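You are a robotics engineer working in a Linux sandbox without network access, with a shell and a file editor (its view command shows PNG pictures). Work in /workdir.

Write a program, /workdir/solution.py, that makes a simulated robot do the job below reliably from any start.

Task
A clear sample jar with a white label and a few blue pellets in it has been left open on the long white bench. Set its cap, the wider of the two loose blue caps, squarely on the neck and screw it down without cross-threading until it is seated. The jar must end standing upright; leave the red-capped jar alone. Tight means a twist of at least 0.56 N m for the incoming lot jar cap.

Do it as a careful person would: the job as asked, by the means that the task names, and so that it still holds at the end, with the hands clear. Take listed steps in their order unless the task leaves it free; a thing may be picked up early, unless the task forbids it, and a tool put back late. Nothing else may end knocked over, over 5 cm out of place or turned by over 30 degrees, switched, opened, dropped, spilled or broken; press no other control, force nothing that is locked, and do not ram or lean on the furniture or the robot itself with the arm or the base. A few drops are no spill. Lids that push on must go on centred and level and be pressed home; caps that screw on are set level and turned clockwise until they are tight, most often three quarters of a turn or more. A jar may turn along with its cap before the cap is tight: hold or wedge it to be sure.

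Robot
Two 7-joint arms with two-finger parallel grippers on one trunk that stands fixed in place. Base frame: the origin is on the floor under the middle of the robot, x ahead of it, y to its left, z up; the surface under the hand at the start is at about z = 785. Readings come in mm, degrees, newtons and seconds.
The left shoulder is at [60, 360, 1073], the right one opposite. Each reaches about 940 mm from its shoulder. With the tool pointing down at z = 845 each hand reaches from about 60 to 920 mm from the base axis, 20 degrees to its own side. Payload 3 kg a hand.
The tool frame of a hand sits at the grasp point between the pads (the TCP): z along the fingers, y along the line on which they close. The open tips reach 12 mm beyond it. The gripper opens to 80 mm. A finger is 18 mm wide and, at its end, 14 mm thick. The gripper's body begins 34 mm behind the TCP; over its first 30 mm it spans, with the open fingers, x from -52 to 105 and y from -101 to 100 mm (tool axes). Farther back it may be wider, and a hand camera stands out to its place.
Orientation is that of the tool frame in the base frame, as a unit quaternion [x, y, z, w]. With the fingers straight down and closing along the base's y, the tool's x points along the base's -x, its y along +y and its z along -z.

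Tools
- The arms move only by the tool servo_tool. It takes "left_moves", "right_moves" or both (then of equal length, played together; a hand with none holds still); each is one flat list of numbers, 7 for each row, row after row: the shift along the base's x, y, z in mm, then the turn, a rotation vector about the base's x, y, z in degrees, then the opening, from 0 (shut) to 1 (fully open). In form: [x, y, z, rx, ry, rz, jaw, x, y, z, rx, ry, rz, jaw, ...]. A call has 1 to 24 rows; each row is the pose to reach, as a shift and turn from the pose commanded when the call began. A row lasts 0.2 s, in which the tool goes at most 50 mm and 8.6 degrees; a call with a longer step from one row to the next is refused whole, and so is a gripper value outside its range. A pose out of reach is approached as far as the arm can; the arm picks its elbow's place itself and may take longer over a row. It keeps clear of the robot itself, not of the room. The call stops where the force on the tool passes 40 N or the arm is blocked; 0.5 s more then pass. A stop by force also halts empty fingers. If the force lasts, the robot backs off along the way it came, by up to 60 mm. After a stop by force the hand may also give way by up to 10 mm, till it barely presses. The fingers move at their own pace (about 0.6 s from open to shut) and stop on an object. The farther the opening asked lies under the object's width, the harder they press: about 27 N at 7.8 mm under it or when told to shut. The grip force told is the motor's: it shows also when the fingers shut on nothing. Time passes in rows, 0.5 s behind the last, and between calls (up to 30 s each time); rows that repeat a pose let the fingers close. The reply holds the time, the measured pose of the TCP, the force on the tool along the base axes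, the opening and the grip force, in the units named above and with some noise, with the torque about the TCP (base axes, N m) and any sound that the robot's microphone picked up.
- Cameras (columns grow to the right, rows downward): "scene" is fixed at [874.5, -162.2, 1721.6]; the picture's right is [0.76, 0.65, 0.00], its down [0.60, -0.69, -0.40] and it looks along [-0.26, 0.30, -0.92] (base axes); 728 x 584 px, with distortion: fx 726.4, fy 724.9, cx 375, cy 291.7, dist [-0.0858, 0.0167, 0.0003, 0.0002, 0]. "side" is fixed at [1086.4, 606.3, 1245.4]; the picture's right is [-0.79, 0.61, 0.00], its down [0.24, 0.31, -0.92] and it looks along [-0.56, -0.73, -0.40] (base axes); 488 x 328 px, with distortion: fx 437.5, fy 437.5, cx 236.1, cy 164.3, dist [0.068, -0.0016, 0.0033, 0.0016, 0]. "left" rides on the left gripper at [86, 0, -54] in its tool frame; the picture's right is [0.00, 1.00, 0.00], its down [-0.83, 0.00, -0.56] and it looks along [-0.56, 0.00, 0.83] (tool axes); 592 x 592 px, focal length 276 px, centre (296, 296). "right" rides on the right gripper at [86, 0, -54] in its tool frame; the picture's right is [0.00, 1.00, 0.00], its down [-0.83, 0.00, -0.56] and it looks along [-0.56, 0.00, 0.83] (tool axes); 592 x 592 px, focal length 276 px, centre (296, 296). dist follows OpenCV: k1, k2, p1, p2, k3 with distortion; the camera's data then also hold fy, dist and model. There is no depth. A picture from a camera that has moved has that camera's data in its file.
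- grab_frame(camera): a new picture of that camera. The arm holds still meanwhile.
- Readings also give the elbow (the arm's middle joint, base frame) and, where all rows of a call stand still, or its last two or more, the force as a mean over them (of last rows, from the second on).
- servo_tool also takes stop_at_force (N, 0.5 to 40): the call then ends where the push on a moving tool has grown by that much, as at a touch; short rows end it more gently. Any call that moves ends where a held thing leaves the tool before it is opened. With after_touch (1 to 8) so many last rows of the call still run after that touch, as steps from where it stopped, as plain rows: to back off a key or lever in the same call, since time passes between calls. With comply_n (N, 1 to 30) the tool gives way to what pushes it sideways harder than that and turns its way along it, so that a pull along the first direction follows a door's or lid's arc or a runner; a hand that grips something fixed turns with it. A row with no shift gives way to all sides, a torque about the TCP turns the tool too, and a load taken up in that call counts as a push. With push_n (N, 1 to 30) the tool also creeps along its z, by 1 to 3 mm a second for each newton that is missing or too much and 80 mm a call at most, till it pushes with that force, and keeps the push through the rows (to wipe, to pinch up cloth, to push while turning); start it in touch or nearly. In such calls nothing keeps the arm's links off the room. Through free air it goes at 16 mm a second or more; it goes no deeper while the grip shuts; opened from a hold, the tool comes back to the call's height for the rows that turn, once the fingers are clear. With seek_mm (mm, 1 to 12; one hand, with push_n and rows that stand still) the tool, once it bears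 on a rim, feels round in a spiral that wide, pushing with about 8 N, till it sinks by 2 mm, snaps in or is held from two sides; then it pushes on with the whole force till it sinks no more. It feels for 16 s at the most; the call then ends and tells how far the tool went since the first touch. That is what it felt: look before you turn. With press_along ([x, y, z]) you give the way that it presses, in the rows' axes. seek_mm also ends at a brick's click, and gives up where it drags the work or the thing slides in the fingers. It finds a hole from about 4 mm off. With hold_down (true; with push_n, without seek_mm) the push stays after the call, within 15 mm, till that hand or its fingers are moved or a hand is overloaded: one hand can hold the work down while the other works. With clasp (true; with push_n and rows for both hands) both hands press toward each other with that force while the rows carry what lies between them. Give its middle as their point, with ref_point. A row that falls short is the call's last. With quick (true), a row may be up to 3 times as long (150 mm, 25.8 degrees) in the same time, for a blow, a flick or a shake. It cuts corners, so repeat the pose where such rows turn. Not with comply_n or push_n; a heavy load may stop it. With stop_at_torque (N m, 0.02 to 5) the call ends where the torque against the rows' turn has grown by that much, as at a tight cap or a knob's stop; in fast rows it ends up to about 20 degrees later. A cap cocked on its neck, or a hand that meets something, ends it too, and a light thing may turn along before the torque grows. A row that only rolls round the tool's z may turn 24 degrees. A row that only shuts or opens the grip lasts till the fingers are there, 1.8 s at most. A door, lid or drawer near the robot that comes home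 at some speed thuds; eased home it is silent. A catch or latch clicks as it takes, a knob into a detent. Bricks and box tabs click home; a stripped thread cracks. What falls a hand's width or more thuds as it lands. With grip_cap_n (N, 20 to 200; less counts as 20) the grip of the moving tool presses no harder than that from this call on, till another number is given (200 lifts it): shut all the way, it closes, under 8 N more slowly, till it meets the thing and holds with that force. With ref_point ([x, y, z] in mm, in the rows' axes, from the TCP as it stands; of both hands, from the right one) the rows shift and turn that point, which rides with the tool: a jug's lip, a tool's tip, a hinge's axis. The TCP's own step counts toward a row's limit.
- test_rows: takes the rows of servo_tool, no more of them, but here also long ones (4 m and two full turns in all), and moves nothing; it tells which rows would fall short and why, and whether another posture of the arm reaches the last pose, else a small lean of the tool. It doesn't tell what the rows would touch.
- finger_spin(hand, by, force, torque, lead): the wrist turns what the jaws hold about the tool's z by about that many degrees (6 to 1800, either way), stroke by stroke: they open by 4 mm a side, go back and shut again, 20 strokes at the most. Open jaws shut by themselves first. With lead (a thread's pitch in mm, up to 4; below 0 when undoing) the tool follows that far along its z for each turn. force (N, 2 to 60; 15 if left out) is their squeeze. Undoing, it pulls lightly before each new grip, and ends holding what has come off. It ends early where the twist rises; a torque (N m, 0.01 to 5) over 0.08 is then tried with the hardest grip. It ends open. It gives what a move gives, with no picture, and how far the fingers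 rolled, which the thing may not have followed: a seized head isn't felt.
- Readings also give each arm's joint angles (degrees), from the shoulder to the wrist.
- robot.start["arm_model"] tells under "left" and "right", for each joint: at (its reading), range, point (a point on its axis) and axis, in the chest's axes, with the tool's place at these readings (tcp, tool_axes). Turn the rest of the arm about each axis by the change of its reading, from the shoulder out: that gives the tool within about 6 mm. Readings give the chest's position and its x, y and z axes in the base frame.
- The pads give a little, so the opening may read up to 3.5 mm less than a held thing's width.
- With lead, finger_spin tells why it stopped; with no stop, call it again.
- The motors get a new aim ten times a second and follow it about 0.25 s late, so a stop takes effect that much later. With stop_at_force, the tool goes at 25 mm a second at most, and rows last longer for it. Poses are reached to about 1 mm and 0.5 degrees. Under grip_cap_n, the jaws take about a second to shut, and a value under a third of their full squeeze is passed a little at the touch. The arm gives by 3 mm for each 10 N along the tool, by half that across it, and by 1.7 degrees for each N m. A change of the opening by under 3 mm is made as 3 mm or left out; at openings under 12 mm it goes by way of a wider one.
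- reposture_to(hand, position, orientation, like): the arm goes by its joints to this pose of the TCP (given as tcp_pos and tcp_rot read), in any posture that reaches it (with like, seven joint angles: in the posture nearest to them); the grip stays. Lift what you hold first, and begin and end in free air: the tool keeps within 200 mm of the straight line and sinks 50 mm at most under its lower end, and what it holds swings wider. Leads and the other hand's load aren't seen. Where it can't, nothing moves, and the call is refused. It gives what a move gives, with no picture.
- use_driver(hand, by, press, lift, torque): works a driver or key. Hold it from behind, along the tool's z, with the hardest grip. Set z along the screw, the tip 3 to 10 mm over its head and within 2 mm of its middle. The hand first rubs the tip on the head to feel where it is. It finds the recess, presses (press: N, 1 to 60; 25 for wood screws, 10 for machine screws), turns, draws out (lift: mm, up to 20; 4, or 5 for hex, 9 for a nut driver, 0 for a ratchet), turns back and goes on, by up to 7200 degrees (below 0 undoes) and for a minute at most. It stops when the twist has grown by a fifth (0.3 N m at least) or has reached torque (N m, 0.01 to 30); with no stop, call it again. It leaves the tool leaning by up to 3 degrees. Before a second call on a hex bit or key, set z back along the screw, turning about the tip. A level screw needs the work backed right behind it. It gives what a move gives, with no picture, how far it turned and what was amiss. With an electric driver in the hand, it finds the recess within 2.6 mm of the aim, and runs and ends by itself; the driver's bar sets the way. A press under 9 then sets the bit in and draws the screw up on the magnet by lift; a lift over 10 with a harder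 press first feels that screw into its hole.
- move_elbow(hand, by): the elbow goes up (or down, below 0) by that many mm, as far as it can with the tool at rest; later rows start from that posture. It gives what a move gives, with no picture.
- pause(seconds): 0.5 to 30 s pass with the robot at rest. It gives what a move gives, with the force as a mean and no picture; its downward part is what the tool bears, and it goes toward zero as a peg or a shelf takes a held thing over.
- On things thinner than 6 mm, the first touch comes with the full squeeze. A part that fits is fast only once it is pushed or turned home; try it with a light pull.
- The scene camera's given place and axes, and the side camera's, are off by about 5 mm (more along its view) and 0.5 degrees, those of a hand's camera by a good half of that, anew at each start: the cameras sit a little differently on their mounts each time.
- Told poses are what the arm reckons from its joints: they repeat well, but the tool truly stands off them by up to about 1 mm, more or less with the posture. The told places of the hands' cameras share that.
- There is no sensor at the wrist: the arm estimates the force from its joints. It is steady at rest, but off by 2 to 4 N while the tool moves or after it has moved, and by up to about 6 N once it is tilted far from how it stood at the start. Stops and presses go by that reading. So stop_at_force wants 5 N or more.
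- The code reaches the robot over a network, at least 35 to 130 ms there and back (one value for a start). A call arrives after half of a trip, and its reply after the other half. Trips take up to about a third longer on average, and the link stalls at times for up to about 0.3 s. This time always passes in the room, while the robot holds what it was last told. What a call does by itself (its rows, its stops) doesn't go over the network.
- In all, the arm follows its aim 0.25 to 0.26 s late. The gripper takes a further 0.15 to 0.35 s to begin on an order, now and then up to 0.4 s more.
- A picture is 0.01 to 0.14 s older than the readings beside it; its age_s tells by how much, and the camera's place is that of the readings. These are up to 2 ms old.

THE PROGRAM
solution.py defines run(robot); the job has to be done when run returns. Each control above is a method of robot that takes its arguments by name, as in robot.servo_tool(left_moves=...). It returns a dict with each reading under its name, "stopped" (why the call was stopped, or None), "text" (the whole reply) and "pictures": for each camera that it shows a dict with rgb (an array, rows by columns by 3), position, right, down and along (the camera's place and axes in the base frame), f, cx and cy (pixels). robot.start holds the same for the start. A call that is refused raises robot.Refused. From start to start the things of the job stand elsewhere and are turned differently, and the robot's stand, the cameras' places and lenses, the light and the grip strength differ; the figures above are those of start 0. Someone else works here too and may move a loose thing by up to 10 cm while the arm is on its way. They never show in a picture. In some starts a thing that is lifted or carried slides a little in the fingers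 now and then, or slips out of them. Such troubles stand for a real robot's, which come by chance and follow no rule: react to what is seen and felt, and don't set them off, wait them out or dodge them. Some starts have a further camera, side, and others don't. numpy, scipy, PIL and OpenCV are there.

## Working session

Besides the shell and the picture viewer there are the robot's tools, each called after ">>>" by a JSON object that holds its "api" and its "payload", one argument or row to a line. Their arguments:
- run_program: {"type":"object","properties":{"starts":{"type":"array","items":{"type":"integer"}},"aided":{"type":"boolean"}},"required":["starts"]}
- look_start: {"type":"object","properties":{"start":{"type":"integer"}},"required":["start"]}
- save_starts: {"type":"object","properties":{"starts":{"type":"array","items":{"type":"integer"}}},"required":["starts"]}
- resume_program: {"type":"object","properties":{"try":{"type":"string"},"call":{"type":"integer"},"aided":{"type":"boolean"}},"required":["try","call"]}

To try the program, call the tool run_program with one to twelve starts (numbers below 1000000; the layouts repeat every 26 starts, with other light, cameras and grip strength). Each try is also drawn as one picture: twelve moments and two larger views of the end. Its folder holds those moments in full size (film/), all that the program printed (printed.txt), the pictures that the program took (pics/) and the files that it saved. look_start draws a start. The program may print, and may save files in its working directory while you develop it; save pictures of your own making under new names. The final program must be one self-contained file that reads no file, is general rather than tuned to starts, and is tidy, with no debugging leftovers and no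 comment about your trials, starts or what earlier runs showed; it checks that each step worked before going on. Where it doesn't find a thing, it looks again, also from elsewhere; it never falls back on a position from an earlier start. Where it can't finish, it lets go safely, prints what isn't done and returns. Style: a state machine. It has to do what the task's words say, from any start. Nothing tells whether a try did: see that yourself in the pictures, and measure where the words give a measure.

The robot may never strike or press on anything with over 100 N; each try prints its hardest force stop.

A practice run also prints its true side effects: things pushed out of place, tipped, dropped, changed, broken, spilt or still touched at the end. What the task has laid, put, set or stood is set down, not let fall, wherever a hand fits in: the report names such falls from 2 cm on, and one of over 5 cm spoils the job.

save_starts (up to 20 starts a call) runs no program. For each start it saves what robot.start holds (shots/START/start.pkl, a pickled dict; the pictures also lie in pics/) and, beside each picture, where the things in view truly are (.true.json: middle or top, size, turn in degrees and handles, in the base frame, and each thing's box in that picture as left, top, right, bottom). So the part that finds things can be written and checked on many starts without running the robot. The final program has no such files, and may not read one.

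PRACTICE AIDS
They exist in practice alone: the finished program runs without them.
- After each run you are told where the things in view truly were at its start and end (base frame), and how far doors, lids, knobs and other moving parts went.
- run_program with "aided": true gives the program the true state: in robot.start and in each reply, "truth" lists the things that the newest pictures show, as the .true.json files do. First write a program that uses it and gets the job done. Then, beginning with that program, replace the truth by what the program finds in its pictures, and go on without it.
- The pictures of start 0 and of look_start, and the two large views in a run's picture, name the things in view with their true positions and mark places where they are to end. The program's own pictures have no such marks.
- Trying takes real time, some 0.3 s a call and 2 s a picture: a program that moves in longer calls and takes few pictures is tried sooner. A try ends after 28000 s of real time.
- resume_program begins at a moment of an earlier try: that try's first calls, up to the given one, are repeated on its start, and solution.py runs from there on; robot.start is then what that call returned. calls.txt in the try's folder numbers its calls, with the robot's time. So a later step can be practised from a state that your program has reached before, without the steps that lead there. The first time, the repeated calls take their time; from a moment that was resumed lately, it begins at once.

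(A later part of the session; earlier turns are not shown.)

```bash
cd /workdir && sed -n 1,420p dev/main.py
```

```text
"""Screws the wide blue cap onto the open sample jar.

The jar is brought to a bare place that both hands reach. The right hand finds the axes of jar
and cap by gripping each from two crossed directions, sets the cap on level and runs it down.
The left hand then holds the jar while the cap is tightened, and puts the jar back where it stood.

Lengths are in mm, angles in degrees, forces in N and twists in N m, all in the base frame.
"""
import itertools
from enum import Enum, auto

import cv2
import numpy as np
from scipy.ndimage import map_coordinates
from scipy.spatial.transform import Rotation
from scipy.stats import iqr

# The things. Round bodies are given as rings of (radius, height above their base).
BENCH = 785.0
RADIUS = 28.0
CAP_HEIGHT = 15.0
RIM = BENCH + 85.0
SEAT = BENCH + 73.5                 # the cap's lower edge when it is screwed down
CAP_RINGS = ((RADIUS, 0.0), (RADIUS, CAP_HEIGHT))
OPEN_RINGS = ((RADIUS, 0.0), (RADIUS, 60.0), (25.0, RIM - BENCH))
CAPPED_RINGS = ((RADIUS, 0.0), (RADIUS, SEAT + CAP_HEIGHT - BENCH))
PELLET_RINGS = ((17.0, 6.0), (17.0, 14.0))
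TIGHT = 0.56
TWIST_AIM = 0.95                    # well over TIGHT, since the arms estimate twists only roughly

# The robot. Boxes are (x, y, z) ranges in the tool frame.
SHOULDERS = {'left': np.array([60.0, 360.0]), 'right': np.array([60.0, -360.0])}
CAMERA_PLACE = np.array([86.0, 0.0, -54.0])
PAD_BOX = ((-7.5, 9.5), (0.0, 8.5), (-5.5, 11.5))
HAND_BOXES = np.array([((-10, 10), (-55, 55), (-34, 12)),
                       ((-32, 32), (-102, 102), (-200, -34)),
                       ((-53, 115), (-30, 30), (-200, -44))], float)
MAX_ROWS = 21                       # keeps the turn of one call under half a circle
GIVE = 1.7                          # degrees that an arm gives for each N m

# The way of working.
WORK_PLACES = np.array([(720.0, 0.0), (745.0, -45.0), (690.0, 35.0)])   # in easy reach of both hands
PARKING_OFFSETS = np.array([(0.0, -200.0), (0.0, -250.0), (0.0, -300.0)])
LOOKOUTS = ((((560, 380, 1050), 120, -75), ((560, -320, 1050), 30, 15)),   # left and right poses
            (((740, 330, 1020), 105, -75), ((640, -100, 1050), 0, 10)),
            (((560, 200, 1020), 140, -75), ((720, -380, 1030), 70, 15)))
TRAVEL = RIM + 55.0                 # a hand pointing down passes over the jar at this height
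CROSSED_YAWS = (55.0, 145.0)
NUDGES = ((0, 0), (0, 0), (1, 0), (-1, 0), (0, 1), (0, -1), (2, 0), (-2, 0))   # along the tool's x and y
RUN_DOWN_TURN = 230.0
HOLDER_YAWS = (105.0, 120.0, 135.0, 150.0, 165.0)
HOLDER_LEAN = -75.0
STROKE_YAWS = (122.0, 76.0)
STROKE_LEAN = 40.0                  # leaves room for the holding hand's camera
TURN_OVER_YAW = 225.0
TURN_OVER_LEANS = (25.0, -65.0, -45.0)  # at the grips, with the cap on its edge, with the cap nearly flat
MAX_SETBACKS = 10

UP = np.array([0.0, 0.0, 1.0])
LEVEL = np.eye(3)[:2]


class Setback(Exception):
    """A step did not work out."""


class State(Enum):
    SURVEY = auto()
    MAKE_ROOM = auto()
    PARK_CAP = auto()
    FETCH_JAR = auto()
    CENTRE_JAR = auto()
    PICK_CAP = auto()
    SET_CAP = auto()
    RUN_DOWN = auto()
    TIGHTEN = auto()
    RETURN_JAR = auto()
    INSPECT = auto()
    RECOVER = auto()
    CLEAR_NECK = auto()
    TURN_CAP_OVER = auto()
    DONE = auto()
    FAILED = auto()


# ------------------------------------------------------------------------------------ geometry

def at(xy, z):
    return np.array([xy[0], xy[1], z], float)


def distance(a, b):
    """Horizontal distance."""
    return float(np.hypot(a[0] - b[0], a[1] - b[1]))


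def attitude(yaw, lean):
    """The tool turned by yaw about the vertical, its fingers leaning from straight down toward that yaw."""
    return Rotation.from_euler('ZY', [yaw, -lean], degrees=True) * Rotation.from_quat([0, 1, 0, 0])


def pointing(yaw, lean):
    return attitude(yaw, lean).apply(UP)


def solid(base, rings):
    """Points on the rings of an upright round body."""
    turn = np.linspace(0, 2 * np.pi, 60, endpoint=False)
    circle = np.c_[np.cos(turn), np.sin(turn), np.zeros(len(turn))]
    return np.vstack([base + radius * circle + height * UP for radius, height in rings])


def grid(reach, step, axes):
    """Shifts on a regular grid along the given directions."""
    ticks = np.arange(-reach, reach + step / 2, step)
    return np.array(list(itertools.product(ticks, repeat=len(axes)))) @ axes


def crossing(planes):
    """Where two upright planes meet, each given by a point and its normal."""
    return np.linalg.solve([normal[:2] for _, normal in planes], [normal[:2] @ point[:2] for point, normal in planes])


def clearance(tcp, yaw, lean, jar):
    """The gap between an open hand at this pose and the jar."""
    rings = [(RADIUS, height) for height in np.linspace(0, RIM - BENCH, 8)]
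    points = attitude(yaw, lean).inv().apply(solid(at(jar, BENCH), rings) - tcp)[:, None]
    outside = np.maximum(np.maximum(HAND_BOXES[..., 0] - points, points - HAND_BOXES[..., 1]), 0)
    return np.linalg.norm(outside, axis=-1).min()


def holder_place(jar, yaw, back=0.0):
    """The TCP's place for holding the jar's body from the side, or that far short of it."""
    return at(jar, BENCH + 50) - (5 + back) * pointing(yaw, HOLDER_LEAN)


# -------------------------------------------------------------------------------------- vision

def sample(image, pixels):
    return map_coordinates(image, [pixels[..., 1], pixels[..., 0]], order=1, cval=np.nan)


class View:
    """A picture and its camera; lightness and colour are kept relative to the white bench."""

    def __init__(self, picture):
        self.origin = np.array(picture['position'], float)
        self.axes = np.array([picture[key] for key in ('right', 'down', 'along')], float)
        self.matrix = np.array([[picture['f'], 0, picture['cx']],
                                [0, picture.get('fy', picture['f']), picture['cy']], [0, 0, 1]], float)
        self.distortion = np.array(picture.get('dist', np.zeros(5)), float)
        rgb = cv2.GaussianBlur(picture['rgb'].astype(np.float32) / 255, (0, 0), 1.0)
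        colours = rgb[::4, ::4].reshape(-1, 3)
        levels = colours.mean(1)
        low, high = np.percentile(levels, [50, 90])
        white = np.median(colours[(levels >= low) & (levels <= high)], axis=0)
        red, green, blue = np.log(rgb / (white + 1e-3) + 0.08).transpose(2, 0, 1)
        self.light = (red + green + blue) / 3
        self.blue = np.minimum(blue - red, 2.2 * (blue - green))
        self.red = red - green

    def pixels(self, points):
        local = (points - self.origin) @ self.axes.T
        u, v = np.moveaxis(local[..., :2] / np.maximum(local[..., 2:], 1.0), -1, 0)
        k1, k2, p1, p2, k3 = self.distortion
        r2 = np.minimum(u * u + v * v, 4.0)
        radial = 1 + k1 * r2 + k2 * r2 ** 2 + k3 * r2 ** 3
        bent = np.stack([u * radial + 2 * p1 * u * v + p2 * (r2 + 2 * u * u),
                         v * radial + p1 * (r2 + 2 * v * v) + 2 * p2 * u * v], -1)
        return bent * np.diag(self.matrix)[:2] + self.matrix[:2, 2]

    def on_level(self, pixels, z):
        """Where the rays through these pixels meet the level z."""
        flat = cv2.undistortPoints(pixels.reshape(-1, 1, 2).astype(float), self.matrix, self.distortion)
        rays = np.c_[flat[:, 0], np.ones(len(flat))] @ self.axes
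        return self.origin[:2] + rays[:, :2] * (z - self.origin[2]) / np.minimum(rays[:, 2:], -1e-3)

    def outline(self, body):
        """Evenly spaced points on a convex body's silhouette, with the outward normals in the picture."""
        pixels = self.pixels(body)
        hull = cv2.convexHull(pixels.astype(np.float32), returnPoints=False)[:, 0]
        hull = np.r_[hull, hull[0]]
        way = np.r_[0, np.cumsum(np.linalg.norm(np.diff(pixels[hull], axis=0), axis=1))]
        stations = np.linspace(0, way[-1], 72, endpoint=False)
        points = np.stack([np.interp(stations, way, column) for column in body[hull].T], 1)
        pixels = self.pixels(points)
        tangents = np.roll(pixels, -1, 0) - np.roll(pixels, 1, 0)
        normals = tangents[:, ::-1] * [1, -1] / (np.linalg.norm(tangents, axis=1, keepdims=True) + 1e-9)
        return points, normals * np.sign(np.sum((pixels - pixels.mean(0)) * normals))

    def inside(self, image, body):
        """The image's values within a convex body's silhouette."""
        mask = np.zeros(image.shape, np.uint8)
        corners = np.clip(self.pixels(body), -2000, 2000).round().astype(np.int32)
        cv2.fillConvexPoly(mask, cv2.convexHull(corners), 1)
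        return image[mask > 0] if mask.any() else np.zeros(1)

    def blue_within(self, body):
        """The share of a body's silhouette that is blue."""
        return np.mean(self.inside(self.blue, body) > 0.18)

    def blue_along(self, body):
        """The share of a body's outline that is blue."""
        return np.mean(np.nan_to_num(sample(self.blue, self.pixels(self.outline(body)[0]))) > 0.22)

    def match(self, bodies, axes, reach, contrast):
        """Shift bodies along the axes till their outlines lie on dark-inside edges; gives shift and score."""
        shift = np.zeros(3)
        coarse = min(max(reach / 12, 0.5), 1.5) if len(axes) < 3 else 1.0
        for span, step in ((reach, coarse), (coarse, coarse / 5)):
            points, normals = map(np.vstack, zip(*(self.outline(body + shift) for body in bodies)))
            shifts = grid(span, step, axes)
            pixels = self.pixels(points + shifts[:, None])
            rise = sample(self.light, pixels + 1.5 * normals) - sample(self.light, pixels - 1.5 * normals)
            scores = np.nan_to_num(np.tanh(rise / contrast)).mean(1)
            shift = shift + shifts[scores.argmax()]
        return shift, scores.max()

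    def blue_spots(self, z, near=None):
        """Places on the level z that are worth a closer look: the expected one and the blue patches."""
        spots = [] if near is None else [near]
        kernel = np.ones((3, 3), np.uint8)
        for level in (0.45, 0.3, 0.17):
            mask = cv2.morphologyEx((self.blue > level).astype(np.uint8), cv2.MORPH_OPEN, kernel)
            mask = cv2.morphologyEx(mask, cv2.MORPH_CLOSE, kernel)
            for contour in cv2.findContours(mask, cv2.RETR_EXTERNAL, cv2.CHAIN_APPROX_NONE)[0]:
                points = self.on_level(contour, z)
                spot = (points.min(0) + points.max(0)) / 2
                wanted = np.hypot(*spot) < 1150 if near is None else distance(spot, near) < 140
                if (wanted and cv2.contourArea(contour) > 40 and np.ptp(points, axis=0).max() < 140
                        and all(distance(spot, other) > 6 for other in spots)):
                    spots.append(spot)
        return spots

    def shows_bare_bench(self, points):
        pixels = self.pixels(points)
        return (sample(self.light, pixels) > -0.5) & (np.abs(sample(self.blue, pixels)) < 0.2)


class HandView(View):
    """A picture from a hand's camera, with the TCP and the tool's axes (as rows) that go with it."""

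    def __init__(self, picture):
        super().__init__(picture)
        right, down, along = self.axes
        x = -0.8268 * down - 0.5626 * along
        self.tool = np.array([x, right, np.cross(x, right)])
        self.tcp = self.origin - CAMERA_PLACE @ self.tool

    def step_across(self, image, depth, side, shifts):
        """For each shift, the image's step across an arc of the cap's rim at this depth behind the TCP."""
        turn = np.radians(np.linspace(-45, 45, 31))
        arc = side * np.c_[np.cos(turn), np.sin(turn), np.zeros(len(turn))]
        inner, outer = (sample(image, self.pixels(self.tcp + (radius * arc + depth * UP + shifts[:, None]) @ self.tool))
                        for radius in (RADIUS - 0.6, RADIUS + 0.6))
        return np.nan_to_num(inner - outer)

    def cap_between_fingers(self):
        """Where the cap's middle appears in the tool frame, judged by its near lower and far upper edges."""
        shifts = grid(10, 0.125, LEVEL)
        near = shifts[self.step_across(self.blue, CAP_HEIGHT, 1, shifts).mean(1).argmax()]
        shifts = near + grid(10, 0.125, LEVEL[:1])
        far = shifts[np.abs(self.step_across(np.exp(self.light), 0, -1, shifts)).mean(1).argmax()]
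        slants = (CAMERA_PLACE[0] - [RADIUS, -RADIUS]) / ([CAP_HEIGHT, 0] - CAMERA_PLACE[2])
        x, z = np.linalg.solve(np.c_[np.ones(2), slants], [near[0], far[0]])
        return np.array([x, near[1], z])


def find_cap(view, near=None, z=BENCH):
    """The wide cap lying on the level z: a blue disc as wide as the jar, which the narrow cap does not fill.

    A disc that is neither smooth nor expected there could be the pellets, so its outline has to be sharp.
    """
    found = []
    for spot in view.blue_spots(z + CAP_HEIGHT / 2, near):
        shift, score = view.match([solid(at(spot, z), CAP_RINGS)], LEVEL, 12, 0.4)
        base = at(spot, z) + shift
        top = solid(base, [(RADIUS - 3, CAP_HEIGHT)])
        surround = solid(base, [(RADIUS + 4, -3), (RADIUS + 4, CAP_HEIGHT + 3)])
        grain = iqr(view.inside(view.light, solid(base, [(RADIUS - 8, CAP_HEIGHT)])))
        least_score = 0.35 if near is not None else 0.5 if grain < 0.09 else 0.85
        if score > least_score and view.blue_within(top) > 0.75 and view.blue_along(surround) < 0.15:
            found.append((score, *base[:2]))
    return np.array(max(found)[1:]) if found else None


def is_upturned(view, cap):
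    """Whether the cap on the bench shows the shadow of its hollow instead of its even top."""
    darkest, usual = np.percentile(view.inside(view.light, solid(at(cap, BENCH), [(RADIUS - 5, CAP_HEIGHT)])), [5, 50])
    return usual - darkest > 0.22


def find_open_jar(view, near=None):
    """The open jar: a clear, upright body with grainy blue at its bottom and no red cap.

    Less is asked of a jar near the place where it is expected, since a hand may hide part of it there.
    """
    least_score, least_blue, least_grain = (0.6, 0.12, 0.07) if near is None else (0.4, 0.06, 0.0)
    found = []
    for spot in view.blue_spots(BENCH + 20, near):
        shift, score = view.match([solid(at(spot, BENCH), OPEN_RINGS)], LEVEL, 24, 0.15)
        base = at(spot, BENCH) + shift
        pellets = solid(base, PELLET_RINGS)
        wall = solid(base, [(radius - 2, height) for radius, height in OPEN_RINGS])
        mouth = solid(base, [(RADIUS - 6, RIM - BENCH - 10)])
        if (score > least_score and view.blue_along(wall) < 0.27
                and np.percentile(view.inside(view.blue, pellets), 80) > least_blue
                and iqr(view.inside(view.light, pellets)) >= least_grain
                and np.mean(view.inside(view.red, mouth) > 0.3) < 0.1):
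            found.append((score, *base[:2]))
    return np.array(max(found)[1:]) if found else None


def find_capped_jar(view, near=None):
    """The jar standing upright with the blue cap on it."""
    found = []
    for spot in view.blue_spots(SEAT + CAP_HEIGHT / 2, near):
        bodies = [solid(at(spot, BENCH), CAPPED_RINGS), solid(at(spot, SEAT), CAP_RINGS)]
        shift, score = view.match(bodies, LEVEL, 15, 0.2)
        top = solid(at(spot, SEAT) + shift, [(RADIUS - 3, CAP_HEIGHT)])
        if score > 0.55 and view.blue_within(top) > 0.75:
            found.append((score, *(spot + shift[:2])))
    return np.array(max(found)[1:]) if found else None


def cap_level(view, jar):
    """The height of the lower edge of a cap that lies on the jar, or None if there is none."""
    base = at(jar, (SEAT + RIM) / 2)
    shift, score = view.match([solid(base, CAP_RINGS)], [UP], 12, 0.4)
    top = solid(base + shift, [(RADIUS - 6, CAP_HEIGHT)])
    return base[2] + shift[2] if score > 0.3 and view.blue_within(top) > 0.75 else None


# --------------------------------------------------------------------------------------- hands

class Hand:
    """One arm with its gripper and camera."""

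    def __init__(self, robot, name, readings):
        self.robot, self.name, self.readings = robot, name, readings
        self.opening = 1.0
        self.yaw = self.lean = 0.0
        self.mount_error, self.mount_score = np.zeros(3), 0.4
        self.take_readings(robot.start)
        self.start_view = self.calibrated(HandView(robot.start['pictures'][name]))

    @property
    def place(self):
        return np.array(self.readings[f'{self.name}_tcp_pos'], float)

    @property
    def rotation(self):
        return Rotation.from_quat(self.readings[f'{self.name}_tcp_rot'])

    @property
    def closing(self):
        return self.rotation.apply([0, 1, 0])

    @property
    def measured_yaw(self):
        return self.yaw + (np.degrees(np.arctan2(-self.closing[0], self.closing[1])) - self.yaw + 180) % 360 - 180

    @property
    def twist(self):
        return self.readings[f'{self.name}_ft_torque'][2]

    @property
    def gap(self):
        return self.readings[f'{self.name}_finger_gap']

    @property
    def holding(self):
        return self.opening == 0 and abs(self.gap - (2 * RADIUS - 1.5)) < 3.5

    def take_readings(self, reply):
        self.readings.update(reply)
        fingers = self.rotation.apply(UP)
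        self.yaw = self.measured_yaw
        self.lean = np.degrees(np.arctan2(np.cross(fingers, self.closing)[2], -fingers[2]))

    def calibrated(self, view):
        """Correct the camera's place by where the open fingers' dark pads appear in its pictures."""
        if self.opening == 1:
            pad = np.array(list(itertools.product(*PAD_BOX))) + [0, self.gap / 2, 0]
            pads = [view.tcp + (pad * [1, side, 1]) @ view.tool for side in (1, -1)]
            shift, score = view.match(pads, view.tool, 8, 0.6)
            if score > self.mount_score:
                self.mount_error, self.mount_score = -view.tool @ shift, score
        view.origin = view.origin + self.mount_error @ view.tool
        return view

    def look(self):
        return self.calibrated(HandView(self.robot.grab_frame(camera=self.name)['pictures'][self.name]))

    def row(self, place, yaw, lean):
        turn = attitude(yaw, lean) * self.rotation.inv()
        return np.r_[place - self.place, turn.as_rotvec(degrees=True)]

    def moves(self, rows):
        return {f'{self.name}_moves': [float(value) for row in rows for value in (*row, self.opening)]}

    def reaches(self, place, yaw, lean):
        """Whether the arm reaches this pose with some stretch to spare."""
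        outward = place[:2] - SHOULDERS[self.name]
        farther = place + at(15 * outward / np.linalg.norm(outward), 0)
        return 'every row is in reach' in self.robot.test_rows(**self.moves([self.row(farther, yaw, lean)]))['text']

    def send(self, rows, may_touch=False, **options):
        """Play rows of shift and turn; tells whether a touch ended them. Any other stop is a setback."""
        was_holding = self.holding
        reply = self.robot.servo_tool(**self.moves(rows), **options)
        self.take_readings(reply)
        if was_holding and not self.holding:
            raise Setback(f'the {self.name} hand lost its hold')
        if reply['stopped'] and not may_touch:
            raise Setback(reply['stopped'])
        return bool(reply['stopped'])

    def move(self, place, yaw=None, lean=None, step=42.0, **options):
        """Go straight to a pose by at most step mm a row; tells whether a touch ended the move."""
```

```bash
cd /workdir && sed -n 420,860p dev/main.py
```

```text
        """Go straight to a pose by at most step mm a row; tells whether a touch ended the move."""
        goal = np.r_[place, self.yaw if yaw is None else yaw, self.lean if lean is None else lean]
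        for _ in range(6):
            here = np.r_[self.place, self.yaw, self.lean]
            way = goal - here
            count = int(max(np.linalg.norm(way[:3]) / step, np.linalg.norm(way[3:]) / 8.0)) + 1
            poses = [here + way * index / count for index in range(1, min(count, MAX_ROWS) + 1)]
            if self.send([self.row(pose[:3], *pose[3:]) for pose in poses], **options):
                return True
            if count <= MAX_ROWS and np.linalg.norm(self.place - place) < 8:
                return False
        raise Setback(f'the {self.name} hand does not get to its place')

    def ease_down(self, place):
        """Come down to a place in stages, each taking out half of what the arm's friction has left."""
        for stages in (3, 2, 1):
            way = (place - self.place) / [2, 2, stages]
            self.send([np.r_[way, 0, 0, 0]])

    def lower_to_touch(self, z):
        self.move(at(self.place, z), step=2.0, may_touch=True, stop_at_force=6)

    def grip(self):
        self.opening = 0.0
        self.send([np.zeros(6)] * 2)
        if not self.holding:
            raise Setback(f'the {self.name} hand shut to {self.gap:.0f} mm, which is neither jar nor cap')

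    def release(self):
        self.opening = 1.0
        self.send([np.zeros(6)], may_touch=True)


# ------------------------------------------------------------------------------------- the job

class Job:
    """The state machine: each state is the method of its name and returns the next state."""

    def __init__(self, robot):
        self.robot = robot
        readings = {}
        self.left, self.right = Hand(robot, 'left', readings), Hand(robot, 'right', readings)
        self.jar = self.cap = None      # where they stand, as last known
        self.home = None                # where the jar was taken from
        self.work = self.parking = None
        self.cap_offset = None          # from the right TCP to the middle of the held cap's lower edge
        self.cap_look = None            # how the cap lay in the fingers when it was gripped
        self.cap_taken = False          # the cap has been picked up and is not known to be down again
        self.upturned = self.capped = self.tight = False

    def run(self):
        state, setbacks = State.SURVEY, 0
        while state not in (State.DONE, State.FAILED):
            try:
                state = getattr(self, state.name.lower())()
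            except (Setback, self.robot.Refused) as trouble:
                print(f'{state.name}: {trouble}')
                state = State.RECOVER
            setbacks += state in (State.RECOVER, State.TURN_CAP_OVER)
            if setbacks > MAX_SETBACKS:
                state = State.FAILED
        if state is State.FAILED:
            self.give_up()

    # States

    def survey(self):
        """Find the jar and the loose cap, from further places if need be."""
        jar = cap = None
        for view in self.survey_views():
            if jar is None:
                jar = self.find_jar(view)
            if cap is None and not self.capped:
                cap = find_cap(view)
            if jar is not None and (cap is not None or self.capped):
                break
        else:
            raise Setback(f'the {"jar" if jar is None else "cap"} is nowhere to be seen')
        self.jar, self.cap, self.cap_taken = jar, cap, False
        if self.work is None:
            self.work = self.choose_work_place()
        self.watch_jar()
        self.jar = self.sight_jar(tolerance=150)
        if self.tight:
            return State.RETURN_JAR
        return State.FETCH_JAR if self.capped else State.MAKE_ROOM

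    def make_room(self):
        """Stand the jar aside unless the cap lies well to its right, where the right hand has room."""
        if self.jar[1] - self.cap[1] < 70:
            self.take_jar()
            self.carry_jar(np.array([self.work[0], max(self.work[1], self.cap[1] + 170)]))
        return State.PARK_CAP

    def park_cap(self):
        """Put the cap out of the jar's way, where the right hand can stand upright over it."""
        self.parking = max(self.work + PARKING_OFFSETS,
                           key=lambda place: min(distance(place, self.jar), 160))
        if distance(self.cap, self.parking) < 25:
            return State.FETCH_JAR
        self.right.move(at(self.cap, TRAVEL), *self.choose_cap_grip())
        self.cap = self.sight_cap(tolerance=50)
        yaw, lean = self.choose_cap_grip()
        height = BENCH + CAP_HEIGHT + abs(lean) / 10
        self.lower_round_cap(height, yaw, lean)
        self.grip_cap()
        way = np.linspace(at(self.cap, height), at(self.parking, height), 12)
        passes = all(clearance(place, yaw, lean, self.jar) > 6 for place in way)
        carry = height + 12 if passes else TRAVEL
        self.right.move(at(self.cap, carry), step=15)
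        self.right.move(at(self.parking, carry), step=25)
        self.put_cap_down(height)
        self.cap = self.parking
        return State.FETCH_JAR

    def fetch_jar(self):
        """Bring the jar to the work place."""
        self.jar = self.sight_jar(tolerance=150)
        self.take_jar()
        self.carry_jar(self.work)
        return State.TIGHTEN if self.capped else State.CENTRE_JAR

    def centre_jar(self):
        """Grip the jar from two crossed directions; its axis is where the two mid-planes meet."""
        self.right.move(at(self.jar, TRAVEL), CROSSED_YAWS[0], 0)
        self.sight_jar()
        self.right.move(at(self.jar, RIM + 20), CROSSED_YAWS[0], 0)
        planes = []
        for yaw in CROSSED_YAWS:
            self.right.move(at(self.jar, RIM - 25), yaw, 0, stop_at_force=12)
            self.right.grip()
            planes.append((self.right.place, self.right.closing))
            self.right.release()
        self.jar = crossing(planes)
        self.right.move(at(self.jar, TRAVEL))
        return State.PICK_CAP

    def pick_cap(self):
        """Sight the cap between the open fingers, then grip it level at right angles to that sighting."""
        self.lower_round_cap(BENCH + CAP_HEIGHT, CROSSED_YAWS[0], 0)
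        if self.upturned:
            return State.TURN_CAP_OVER
        loose = self.right.look()
        self.right.move(at(self.cap, BENCH + CAP_HEIGHT), CROSSED_YAWS[1], 0)
        self.grip_cap()
        held = self.right.look()
        self.cap_look = held.cap_between_fingers()
        aside = loose.cap_between_fingers()[1] - self.cap_look[1]
        middle = crossing([(loose.tcp + aside * loose.tool[1], loose.tool[1]), (held.tcp, held.tool[1])])
        if distance(middle, held.tcp) > 4:
            raise Setback('the cap is gripped off its middle')
        self.cap_offset = at(middle - held.tcp[:2], BENCH - self.right.place[2])
        return State.SET_CAP

    def set_cap(self):
        """Set the cap level on the neck; it drops over it only within about a millimetre."""
        yaw = CROSSED_YAWS[1]
        on_rim = at(self.jar, RIM) - self.cap_offset
        self.right.move(at(self.right.place, on_rim[2] + 14), yaw, 0, step=20)
        for nudge in NUDGES:
            aim = on_rim + attitude(yaw, 0).apply([*nudge, 0])
            self.right.move(aim + 14 * UP, yaw, 0, step=25)
            self.sight_jar()
            sideways, _, down = self.cap_slide()
            if abs(sideways) > 1.5 or abs(down) > 5:
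                raise Setback('the cap has slid in the fingers')
            self.right.ease_down(aim + (3 + down) * UP)
            self.right.lower_to_touch(aim[2] + down - 12)
            if self.right.place[2] - self.cap_slide()[2] < aim[2] - 4.5:
                self.capped, self.cap_taken = True, False
                return State.RUN_DOWN
            self.right.move(at(self.right.place, aim[2] + 8), yaw, 0)
        raise Setback('the cap does not drop over the neck')

    def run_down(self):
        """Turn the cap clockwise under a light push, which also keeps the jar from turning."""
        self.right.send([np.zeros(6)] * 3, push_n=12)
        for _ in range(2):
            turns = np.linspace(0, -RUN_DOWN_TURN / 2, 15)[1:]
            self.right.send([np.r_[np.zeros(5), turn] for turn in turns], push_n=15)
        self.jar = self.right.place[:2]
        self.right.release()
        self.right.move(at(self.jar, TRAVEL + 20))
        return State.TIGHTEN

    def tighten(self):
        """Hold the jar with the left hand and turn the cap stroke by stroke till it is tight."""
        self.right.move(self.stroke_place(back=130), STROKE_YAWS[0], STROKE_LEAN)
        self.take_jar()
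        for _ in range(8):
            self.right.move(self.stroke_place(back=30), STROKE_YAWS[0], STROKE_LEAN)
            self.right.move(self.stroke_place(), STROKE_YAWS[0], STROKE_LEAN, stop_at_force=12)
            self.tight = self.stroke()
            if self.tight:
                break
        else:
            raise Setback('the cap does not get tight')
        self.withdraw_right()
        return State.RETURN_JAR

    def return_jar(self):
        """Stand the jar where it was taken from."""
        if not self.left.holding and distance(self.jar, self.home) > 8:
            self.take_jar()
        if self.left.holding:
            self.carry_jar(self.home)
        return State.INSPECT

    def inspect(self):
        """See that the jar stands upright with its cap seated."""
        level = cap_level(self.left.look(), self.jar)
        if level is None or level > RIM - 5:
            raise Setback('the cap does not look seated')
        print('Done: the cap is tight and the jar stands upright in its place.')
        return State.DONE

    def recover(self):
        """Set down what is held and draw both hands back, then look anew."""
        self.let_go()
        return State.CLEAR_NECK if self.cap_taken else State.SURVEY

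    def clear_neck(self):
        """If the cap has dropped onto the jar, take it off again, gripping it across the way it hangs."""
        self.right.move(at(self.jar, TRAVEL + 20), CROSSED_YAWS[0], 0)
        cap = find_cap(self.right.look(), self.jar, RIM - 5)
        if cap is not None and distance(cap, self.jar) < RADIUS:
            x, y = cap - self.jar
            self.right.move(at(cap, RIM + 35), (np.degrees(np.arctan2(y, x)) + 35) % 180 - 35)
            self.right.move(at(cap, RIM + 11), stop_at_force=12)
            self.grip_cap()
        self.let_go()
        return State.SURVEY

    def turn_cap_over(self):
        """Right an upturned cap in two quarter turns, standing it on its edge in between."""
        gripping, on_edge, nearly_flat = TURN_OVER_LEANS
        spot = self.cap - 5 * pointing(TURN_OVER_YAW, 90)[:2]   # toward the side that comes on top
        self.right.move(at(spot, TRAVEL))
        self.right.move(at(spot, BENCH + 45), TURN_OVER_YAW, gripping)
        self.right.move(at(spot, BENCH + CAP_HEIGHT + 1), TURN_OVER_YAW, gripping, stop_at_force=12)
        for lean, height in ((on_edge, RADIUS + 5), (nearly_flat, CAP_HEIGHT + 4)):
            self.right.move(self.right.place, lean=gripping)
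            self.grip_cap()
            self.right.move(at(spot, BENCH + 45), step=15)
            self.right.move(at(spot, BENCH + 45), lean=lean)
            self.right.lower_to_touch(BENCH + height)
            self.right.release()
        self.withdraw_right()
        return State.SURVEY

    # Looking

    def survey_views(self):
        for lookout in (None, *LOOKOUTS):
            if lookout:
                for hand, (place, yaw, lean) in zip((self.left, self.right), lookout):
                    hand.move(np.array(place, float), yaw, lean)
            yield View(self.robot.grab_frame(camera='scene')['pictures']['scene'])
            yield self.right.look()
            yield self.left.look()

    def find_jar(self, view, near=None):
        return (find_capped_jar if self.capped else find_open_jar)(view, near)

    def sight_jar(self, tolerance=15):
        """Where the left camera sees the jar, which has to be about where it is expected."""
        seen = self.find_jar(self.left.look(), self.jar)
        if seen is None or distance(seen, self.jar) > tolerance:
            raise Setback('the jar is not where it was')
        return seen

    def sight_cap(self, tolerance=10):
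        """Where the right camera sees the cap, which has to be about where it is expected."""
        view = self.right.look()
        seen = find_cap(view, self.cap)
        if seen is None or distance(seen, self.cap) > tolerance:
            raise Setback('the cap is not where it was')
        self.upturned = is_upturned(view, seen)
        return seen

    def cap_slide(self):
        """How far the held cap has moved in the tool frame; a tilt shows as a move along x."""
        return self.right.look().cap_between_fingers() - self.cap_look

    # Choosing

    def choose_work_place(self):
        """The first work place where the bench is bare, there and where the cap will lie."""
        views = [View(self.robot.start['pictures']['scene']), self.left.start_view, self.right.start_view]

        def bare_share(work):
            points = np.vstack([at(place, BENCH) + grid(50, 10, LEVEL) for place in (work, work + PARKING_OFFSETS[0])])
            bare = np.any([view.shows_bare_bench(points) for view in views], axis=0)
            ours = [min(distance(point, self.jar), distance(point, self.cap)) < 2 * RADIUS for point in points]
            return min(np.mean(bare | ours), 0.95)

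        return max(WORK_PLACES, key=bare_share)

    def choose_cap_grip(self):
        """The most upright attitude that reaches the cap and keeps clear of the jar."""
        place = at(self.cap, BENCH + CAP_HEIGHT)
        for lean, middle in ((0, 40), (12, 40), (22, 30), (-38, 200)):
            gaps = {yaw: clearance(place, yaw, lean, self.jar) for yaw in range(middle - 100, middle + 101, 10)}
            ranked = sorted(gaps, key=lambda yaw: abs(yaw - middle) / 5 - min(gaps[yaw], 25))
            for yaw in ranked[:3]:
                if gaps[yaw] > 8 and yaw <= 240 and self.right.reaches(place, yaw, lean):
                    return yaw, lean
        raise Setback('the cap is out of reach')

    def choose_holder_yaw(self, jar):
        for yaw in HOLDER_YAWS:
            if self.left.reaches(holder_place(jar, yaw), yaw, HOLDER_LEAN):
                return yaw
        raise Setback('the jar is out of reach')

    # Handling the jar

    def watch_jar(self):
        """Take the left hand to where it sees the jar and is out of the right hand's way; gives its yaw."""
        yaw = self.choose_holder_yaw(self.jar)
        place = holder_place(self.jar, yaw, back=175) + 45 * UP
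        if np.linalg.norm(self.left.place - place) > 20 or abs(self.left.yaw - yaw) > 5:
            self.left.move(place, yaw, HOLDER_LEAN)
        return yaw

    def take_jar(self):
        yaw = self.watch_jar()
        for back in (120, 70):
            self.left.move(holder_place(self.jar, yaw, back), yaw, HOLDER_LEAN)
            self.jar = self.sight_jar()
        self.left.move(holder_place(self.jar, yaw, back=45), yaw, HOLDER_LEAN, step=15)
        self.left.move(holder_place(self.jar, yaw), yaw, HOLDER_LEAN, step=12)
        self.left.grip()
        if self.home is None:
            self.home = self.jar

    def carry_jar(self, target):
        """Carry the held jar just above the bench, stand it at the target and see that it stands there."""
        yaw = self.choose_holder_yaw(target)
        way = np.linspace(self.jar, target, 20)
        over_cap = not self.capped and any(distance(place, self.cap) < 3 * RADIUS for place in way)
        lift = (7 + CAP_HEIGHT * over_cap) * UP
        self.left.move(self.left.place + lift, step=4)
        self.left.move(holder_place(target, yaw) + lift, yaw, HOLDER_LEAN, step=20)
        self.jar = target
        self.put_jar_down()
        self.watch_jar()
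        self.sight_jar()

    def put_jar_down(self):
        if self.left.holding:
            self.left.lower_to_touch(holder_place(self.jar, self.left.yaw)[2] - 1.5)
        self.left.release()
        self.left.move(self.left.place - 70 * self.left.rotation.apply(UP), step=20)

    # Handling the cap

    def lower_round_cap(self, height, yaw, lean):
        """Bring the open right fingers round the cap, looking at cap and jar on the way down."""
        self.right.move(at(self.cap, TRAVEL), yaw, lean)
        self.cap = self.sight_cap(tolerance=30)
        self.sight_jar()
        self.right.move(at(self.cap, height + 40), yaw, lean, step=30)
        self.cap = self.sight_cap()
        self.right.move(at(self.cap, height), yaw, lean, stop_at_force=12)

    def grip_cap(self):
        self.right.grip()
        self.cap_taken = True

    def put_cap_down(self, height):
        if self.right.place[2] > height + 25:
            self.right.move(at(self.right.place, height + 20), may_touch=True, stop_at_force=12)
        self.right.lower_to_touch(height - 1.5)
        self.right.release()
        self.cap_taken = False
        self.right.move(at(self.right.place, TRAVEL))

    def stroke_place(self, back=0.0):
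        return at(self.jar, SEAT + 9) - (4 + back) * pointing(STROKE_YAWS[0], STROKE_LEAN)

    def twist_signs(self):
        """Three measures of the twist on the cap: each arm's estimate and how far the holding arm gives."""
        return np.array([self.right.twist, -self.left.twist, -self.left.measured_yaw / GIVE])

    def stroke(self):
        """One clockwise stroke about the jar's axis; tells whether the cap is tight."""
        unloaded = self.twist_signs()
        self.right.grip()
        twists, tight = [0.0], False
        while self.right.yaw > STROKE_YAWS[1] and not tight and len(twists) < 20:
            turn = np.r_[np.zeros(5), -6.0 if twists[-1] < TIGHT else -3.5]
            pivot = at(self.jar, SEAT + 9) - self.right.place
            self.right.send([turn, turn], ref_point=[float(value) for value in pivot])
            if not self.left.holding:
                raise Setback('the left hand lost its hold')
            twists.append(np.mean(self.twist_signs() - unloaded))
            slipping = len(twists) > 6 and np.mean(twists[-3:]) < np.mean(twists[-6:-3]) + 0.08
            tight = np.mean(twists[-2:]) > TWIST_AIM or (slipping and np.mean(twists[-4:]) > 1.2 * TIGHT)
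        self.right.release()
        return tight

    # Letting go

    def withdraw_right(self):
        """Draw the open right hand back along its fingers, then up and to its own side."""
        if self.right.place[2] < TRAVEL - 10:
            back = -self.right.rotation.apply(UP) if self.right.lean > 30 else UP
            self.right.move(self.right.place + back * (TRAVEL + 20 - self.right.place[2]) / back[2], step=25)
        self.right.move(at(SHOULDERS['right'] + [560, 60], TRAVEL + 70), 55, 0)

    def let_go(self):
        """Set down whatever the hands hold, and leave them open and clear."""
        if self.cap_taken and self.right.holding:
            if distance(self.right.place, self.parking) > 30:
                self.right.move(at(self.right.place, TRAVEL), step=15)
                self.right.move(at(self.parking, TRAVEL), step=25)
            self.put_cap_down(BENCH + CAP_HEIGHT + abs(self.right.lean) / 10)
        self.right.release()
        self.withdraw_right()
        if self.left.place[2] < RIM + 20:
            self.put_jar_down()
            self.left.move(at(self.left.place, TRAVEL + 20))

    def give_up(self):
        try:
            self.let_go()
        except (Setback, self.robot.Refused) as trouble:
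            print(f'The hands could not be drawn clear: {trouble}')
        if self.tight:
            print('Not done: the cap was tightened, but the jar was not seen upright and seated in its place.')
        else:
            print(f'Not done: the cap is {"on the jar but not tight" if self.capped else "not on the jar"}.')


def run(robot):
    Job(robot).run()
```

```bash
cd /workdir && cat dev/sum.py; cat dev/wrap.py; cat dev/faults.py; cat dev/mk.py; ls; ls tries 2>/dev/null | tail -20
```

```text
import sys,glob,re,numpy as np
for d in sorted(sum((glob.glob(f'runs/{a}*') for a in sys.argv[1:]),[]),key=lambda s:(s[:8],int(s.split('start')[1]))):
    L=open(d+'/log.txt').read().split('\n')
    state=''; yaws=None; y0=None; tw=[]; base=None; tries=0; grip=0; sounds=[]; bad=[]; fresh=False; lvl=None
    for i,l in enumerate(L):
        if l.startswith('=='):
            state=l[3:]
            if state=='run_down': y0=yaws
        m=re.search(r'JAR \[.*?\] y(-?\d+) t(\d+) CAP \[.*?\] y(-?\d+) t(\d+)',l)
        if m: yaws=(int(m[1]),int(m[3]))
        if state=='set_cap' and 'stop_at_force' in l: tries+=1
        if l.startswith('!!'): bad.append(state+':'+l[11:60])
        if 'TEXT' in l: sounds.append(state+':'+l.split('TEXT')[1][:90])
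        if 'cap_level' in l: lvl=l.split()[-1][:5]
        m=re.search(r'twist_signs \[(.*?)\] (\S+)',l)
        if m:
            v=np.array([float(x) for x in m[1].split()])
            if 'ref_point' not in L[i-1]: base=v; tw.append('|')
            else: last=v-base; tw.append('%d'%last.mean())
        m=re.search(r'gap 5\d\.\d (\S+)',l)
        if m and state=='run_down': grip=m[1]
    rel=None if y0 is None else ((y0[1]-yaws[1])-(y0[0]-yaws[0]))%360
    print(d[5:].ljust(14),'grip',grip,'sets',tries,'rel',rel,'lvl',lvl,' '.join(tw),last.astype(int) if tw else '',*bad,*sounds)


# ---- development wrapper ----
import pickle, sys, time
_run = run
def run(robot):
    np.set_printoptions(precision=1, suppress=True, linewidth=250)
    f = open('log.txt', 'w'); T = {}; S = {'n': 0, 'state': ''}
    JAR = 'incoming lot jar'; CAP = JAR + ' cap'
    def log(*a): print(*a, file=f, flush=True)
    def tr(n): return '%s y%.0f t%.0f' % (np.array(T[n]['centre']).astype(int), T[n]['yaw'], T[n]['tilt']) if n in T else '?'
    def take(r):
        for t in r.get('truth') or []: T[t['name']] = t
    take(robot.start)
    first = robot.start
    if len(first.get('pictures') or {}) < 3:
        first = dict(robot.pause(seconds=0.5)); first['pictures'] = {}
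        for c in ('scene', 'left', 'right'):
            r = robot.grab_frame(camera=c); take(r); first['pictures'].update(r['pictures'])
    class Proxy:
        start = first; Refused = robot.Refused
        def test_rows(s, **k): return robot.test_rows(**k)
        def grab_frame(s, camera):
            r = robot.grab_frame(camera=camera); take(r); S['n'] += 1
            names = [t['name'] for t in r.get('truth') or []]
            pickle.dump(dict(pic=r['pictures'][camera], truth=dict(T), now={k: v for k, v in job.left.readings.items() if k not in ('pictures', 'arm_model', 'truth')},
                             mount=(job.left if camera == 'left' else job.right).mount_error, jar=job.jar, cap=job.cap), open('v%02d_%s_%s.pkl' % (S['n'], S['state'], camera), 'wb'))
            log('  pic%02d %s' % (S['n'], camera), 'JAR', tr(JAR) if JAR in names else '-', 'CAP', tr(CAP) if CAP in names else '-')
            return r
        def servo_tool(s, **k):
            r = robot.servo_tool(**k); h = 'left' if 'left_moves' in k else 'right'
            extra = ['TEXT ' + l[:150] for l in r['text'].split('\n') if not l.startswith(('t:', 'left_', 'right_', 'chest', 'left joints', 'right joints', 'stopped in row'))]
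            log('    t%.1f %s n%d' % (r['t'], h[0], len(k[h + '_moves']) // 7), np.array(r[h + '_tcp_pos']), 'F', np.array(r[h + '_wrist_force']), 'gap', r[h + '_finger_gap'], r[h + '_finger_force'],
                [x for x in k if 'moves' not in x], (r['stopped'] or '')[:80], *extra)
            return r
    job = Job(Proxy())
    for st in State:
        name = st.name.lower()
        if hasattr(job, name):
            def w(fn=getattr(job, name), name=name):
                S['state'] = name; log('==', name)
                try: return fn()
                except Exception as e: log('!!', repr(e)); raise
            setattr(job, name, w)
    g = globals()
    for name in ('find_cap', 'find_open_jar', 'find_capped_jar', 'cap_level', 'crossing'):
        def w(*a, fn=g[name], name=name):
            r = fn(*a); log('   >', name, r); return r
        g[name] = w
    for name in ('twist_signs', 'cap_slide', 'choose_cap_grip', 'choose_work_place'):
        def w(fn=getattr(job, name), name=name):
            r = fn(); log('   >', name, np.round(np.array(r) * 100) if name == 'twist_signs' else r, '%.1f' % job.right.yaw); return r
        setattr(job, name, w)
    if 'HOOK' in g: HOOK(job, log)
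    job.run()


SCEN = __SCEN__
def HOOK(job, log):
    key = round(float(job.right.place[0]), 1)
    name, *arg = SCEN[min(SCEN, key=lambda k: abs(k - key))]
    log('SCENARIO', name, arg); print('SCENARIO', name, arg)
    def once(obj, meth, fn, when=lambda *a, **k: True):
        old = getattr(obj, meth); st = {'done': False}
        def w(*a, **k):
            if not st['done'] and when(*a, **k):
                st['done'] = True; return fn(old, *a, **k)
            return old(*a, **k)
        setattr(obj, meth, w)
    def drop(hand):
        hand.opening = 0.8; hand.send([np.zeros(6)] * 2, may_touch=True); hand.opening = 0.0
        raise Setback('injected drop')
    if name == 'drop_cap':
        def f(old):
            on = at(job.jar, RIM) - job.cap_offset + 14 * UP
            job.right.move(at(job.right.place, on[2]), step=20); job.right.move(on + [arg[0], arg[1], 0], step=25); drop(job.right)
        once(job, 'set_cap', f)
    if name in ('cap_by_jar', 'cap_at'):
        def f(old):
            job.park_cap(); job.fetch_jar()
            job.lower_round_cap(800, 55, 0); job.grip_cap()
            tgt = job.jar + arg[:2] if name == 'cap_by_jar' else np.array(arg[:2], float)
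            job.left.move(job.left.place + [-40, 200, 60])
            job.right.move(at(job.cap, TRAVEL)); job.right.move(at(tgt, TRAVEL), arg[2], arg[3])
            job.right.move(at(tgt, 812), step=20); job.right.release(); job.right.move(at(tgt, TRAVEL))
            raise Setback('scrambled')
        once(job, 'make_room', f)
    if name == 'tighten':
        def f(old):
            old(); job.right.grip(); raise Setback('injected')
        once(job, 'stroke', f)
    if name == 'drop_jar':
        def f(old, target):
            job.left.move(job.left.place + 7 * UP, step=4)
            job.left.move(job.left.place + at(0.4 * (target - job.jar), 0), step=20); drop(job.left)
        once(job, 'carry_jar', f); once(job, 'carry_jar', f, lambda t: job.tight)
    if name == 'blind':
        old = job.survey_views
        job.survey_views = lambda: (v for i, v in enumerate(old()) if i >= arg[0] and i % 3)
    if name == 'give_up':
        globals()['MAX_SETBACKS'] = 0
        def f(old): raise Setback('injected')
        once(job, arg[0], f)
    if name == 'move_jar':
        def f(old):
            saved = job.jar; job.take_jar(); job.carry_jar(saved + arg[1:]); job.jar = saved; job.watch_jar()
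            return old()
        once(job, arg[0], f)
    if name == 'drop_cap':
        rel = job.right.release
        def release():
            if 'TURN' in str(getattr(job, '_st', '')): job.left.look()
            rel()
            if 'TURN' in str(getattr(job, '_st', '')): job.left.look()
        job.right.release = release
        t = job.turn_cap_over
        def turn():
            job._st = 'TURN'
            try: return t()
            finally: job._st = ''
        job.turn_cap_over = turn
import sys,pickle
scen=eval(sys.argv[1]); S={}
for i,v in scen.items():
    s=pickle.load(open(f'/workdir/shots/{i}/start.pkl','rb')); S[round(float(s['right_tcp_pos'][0]),1)]=v
assert len(S)==len(scen); print(S)
open('/workdir/solution.py','w').write(open('/workdir/dev/main.py').read()+open('/workdir/dev/wrap.py').read()+open('/workdir/dev/faults.py').read().replace('__SCEN__',repr(S)))
dev
pics
runs
shots
solution.py
start0
```

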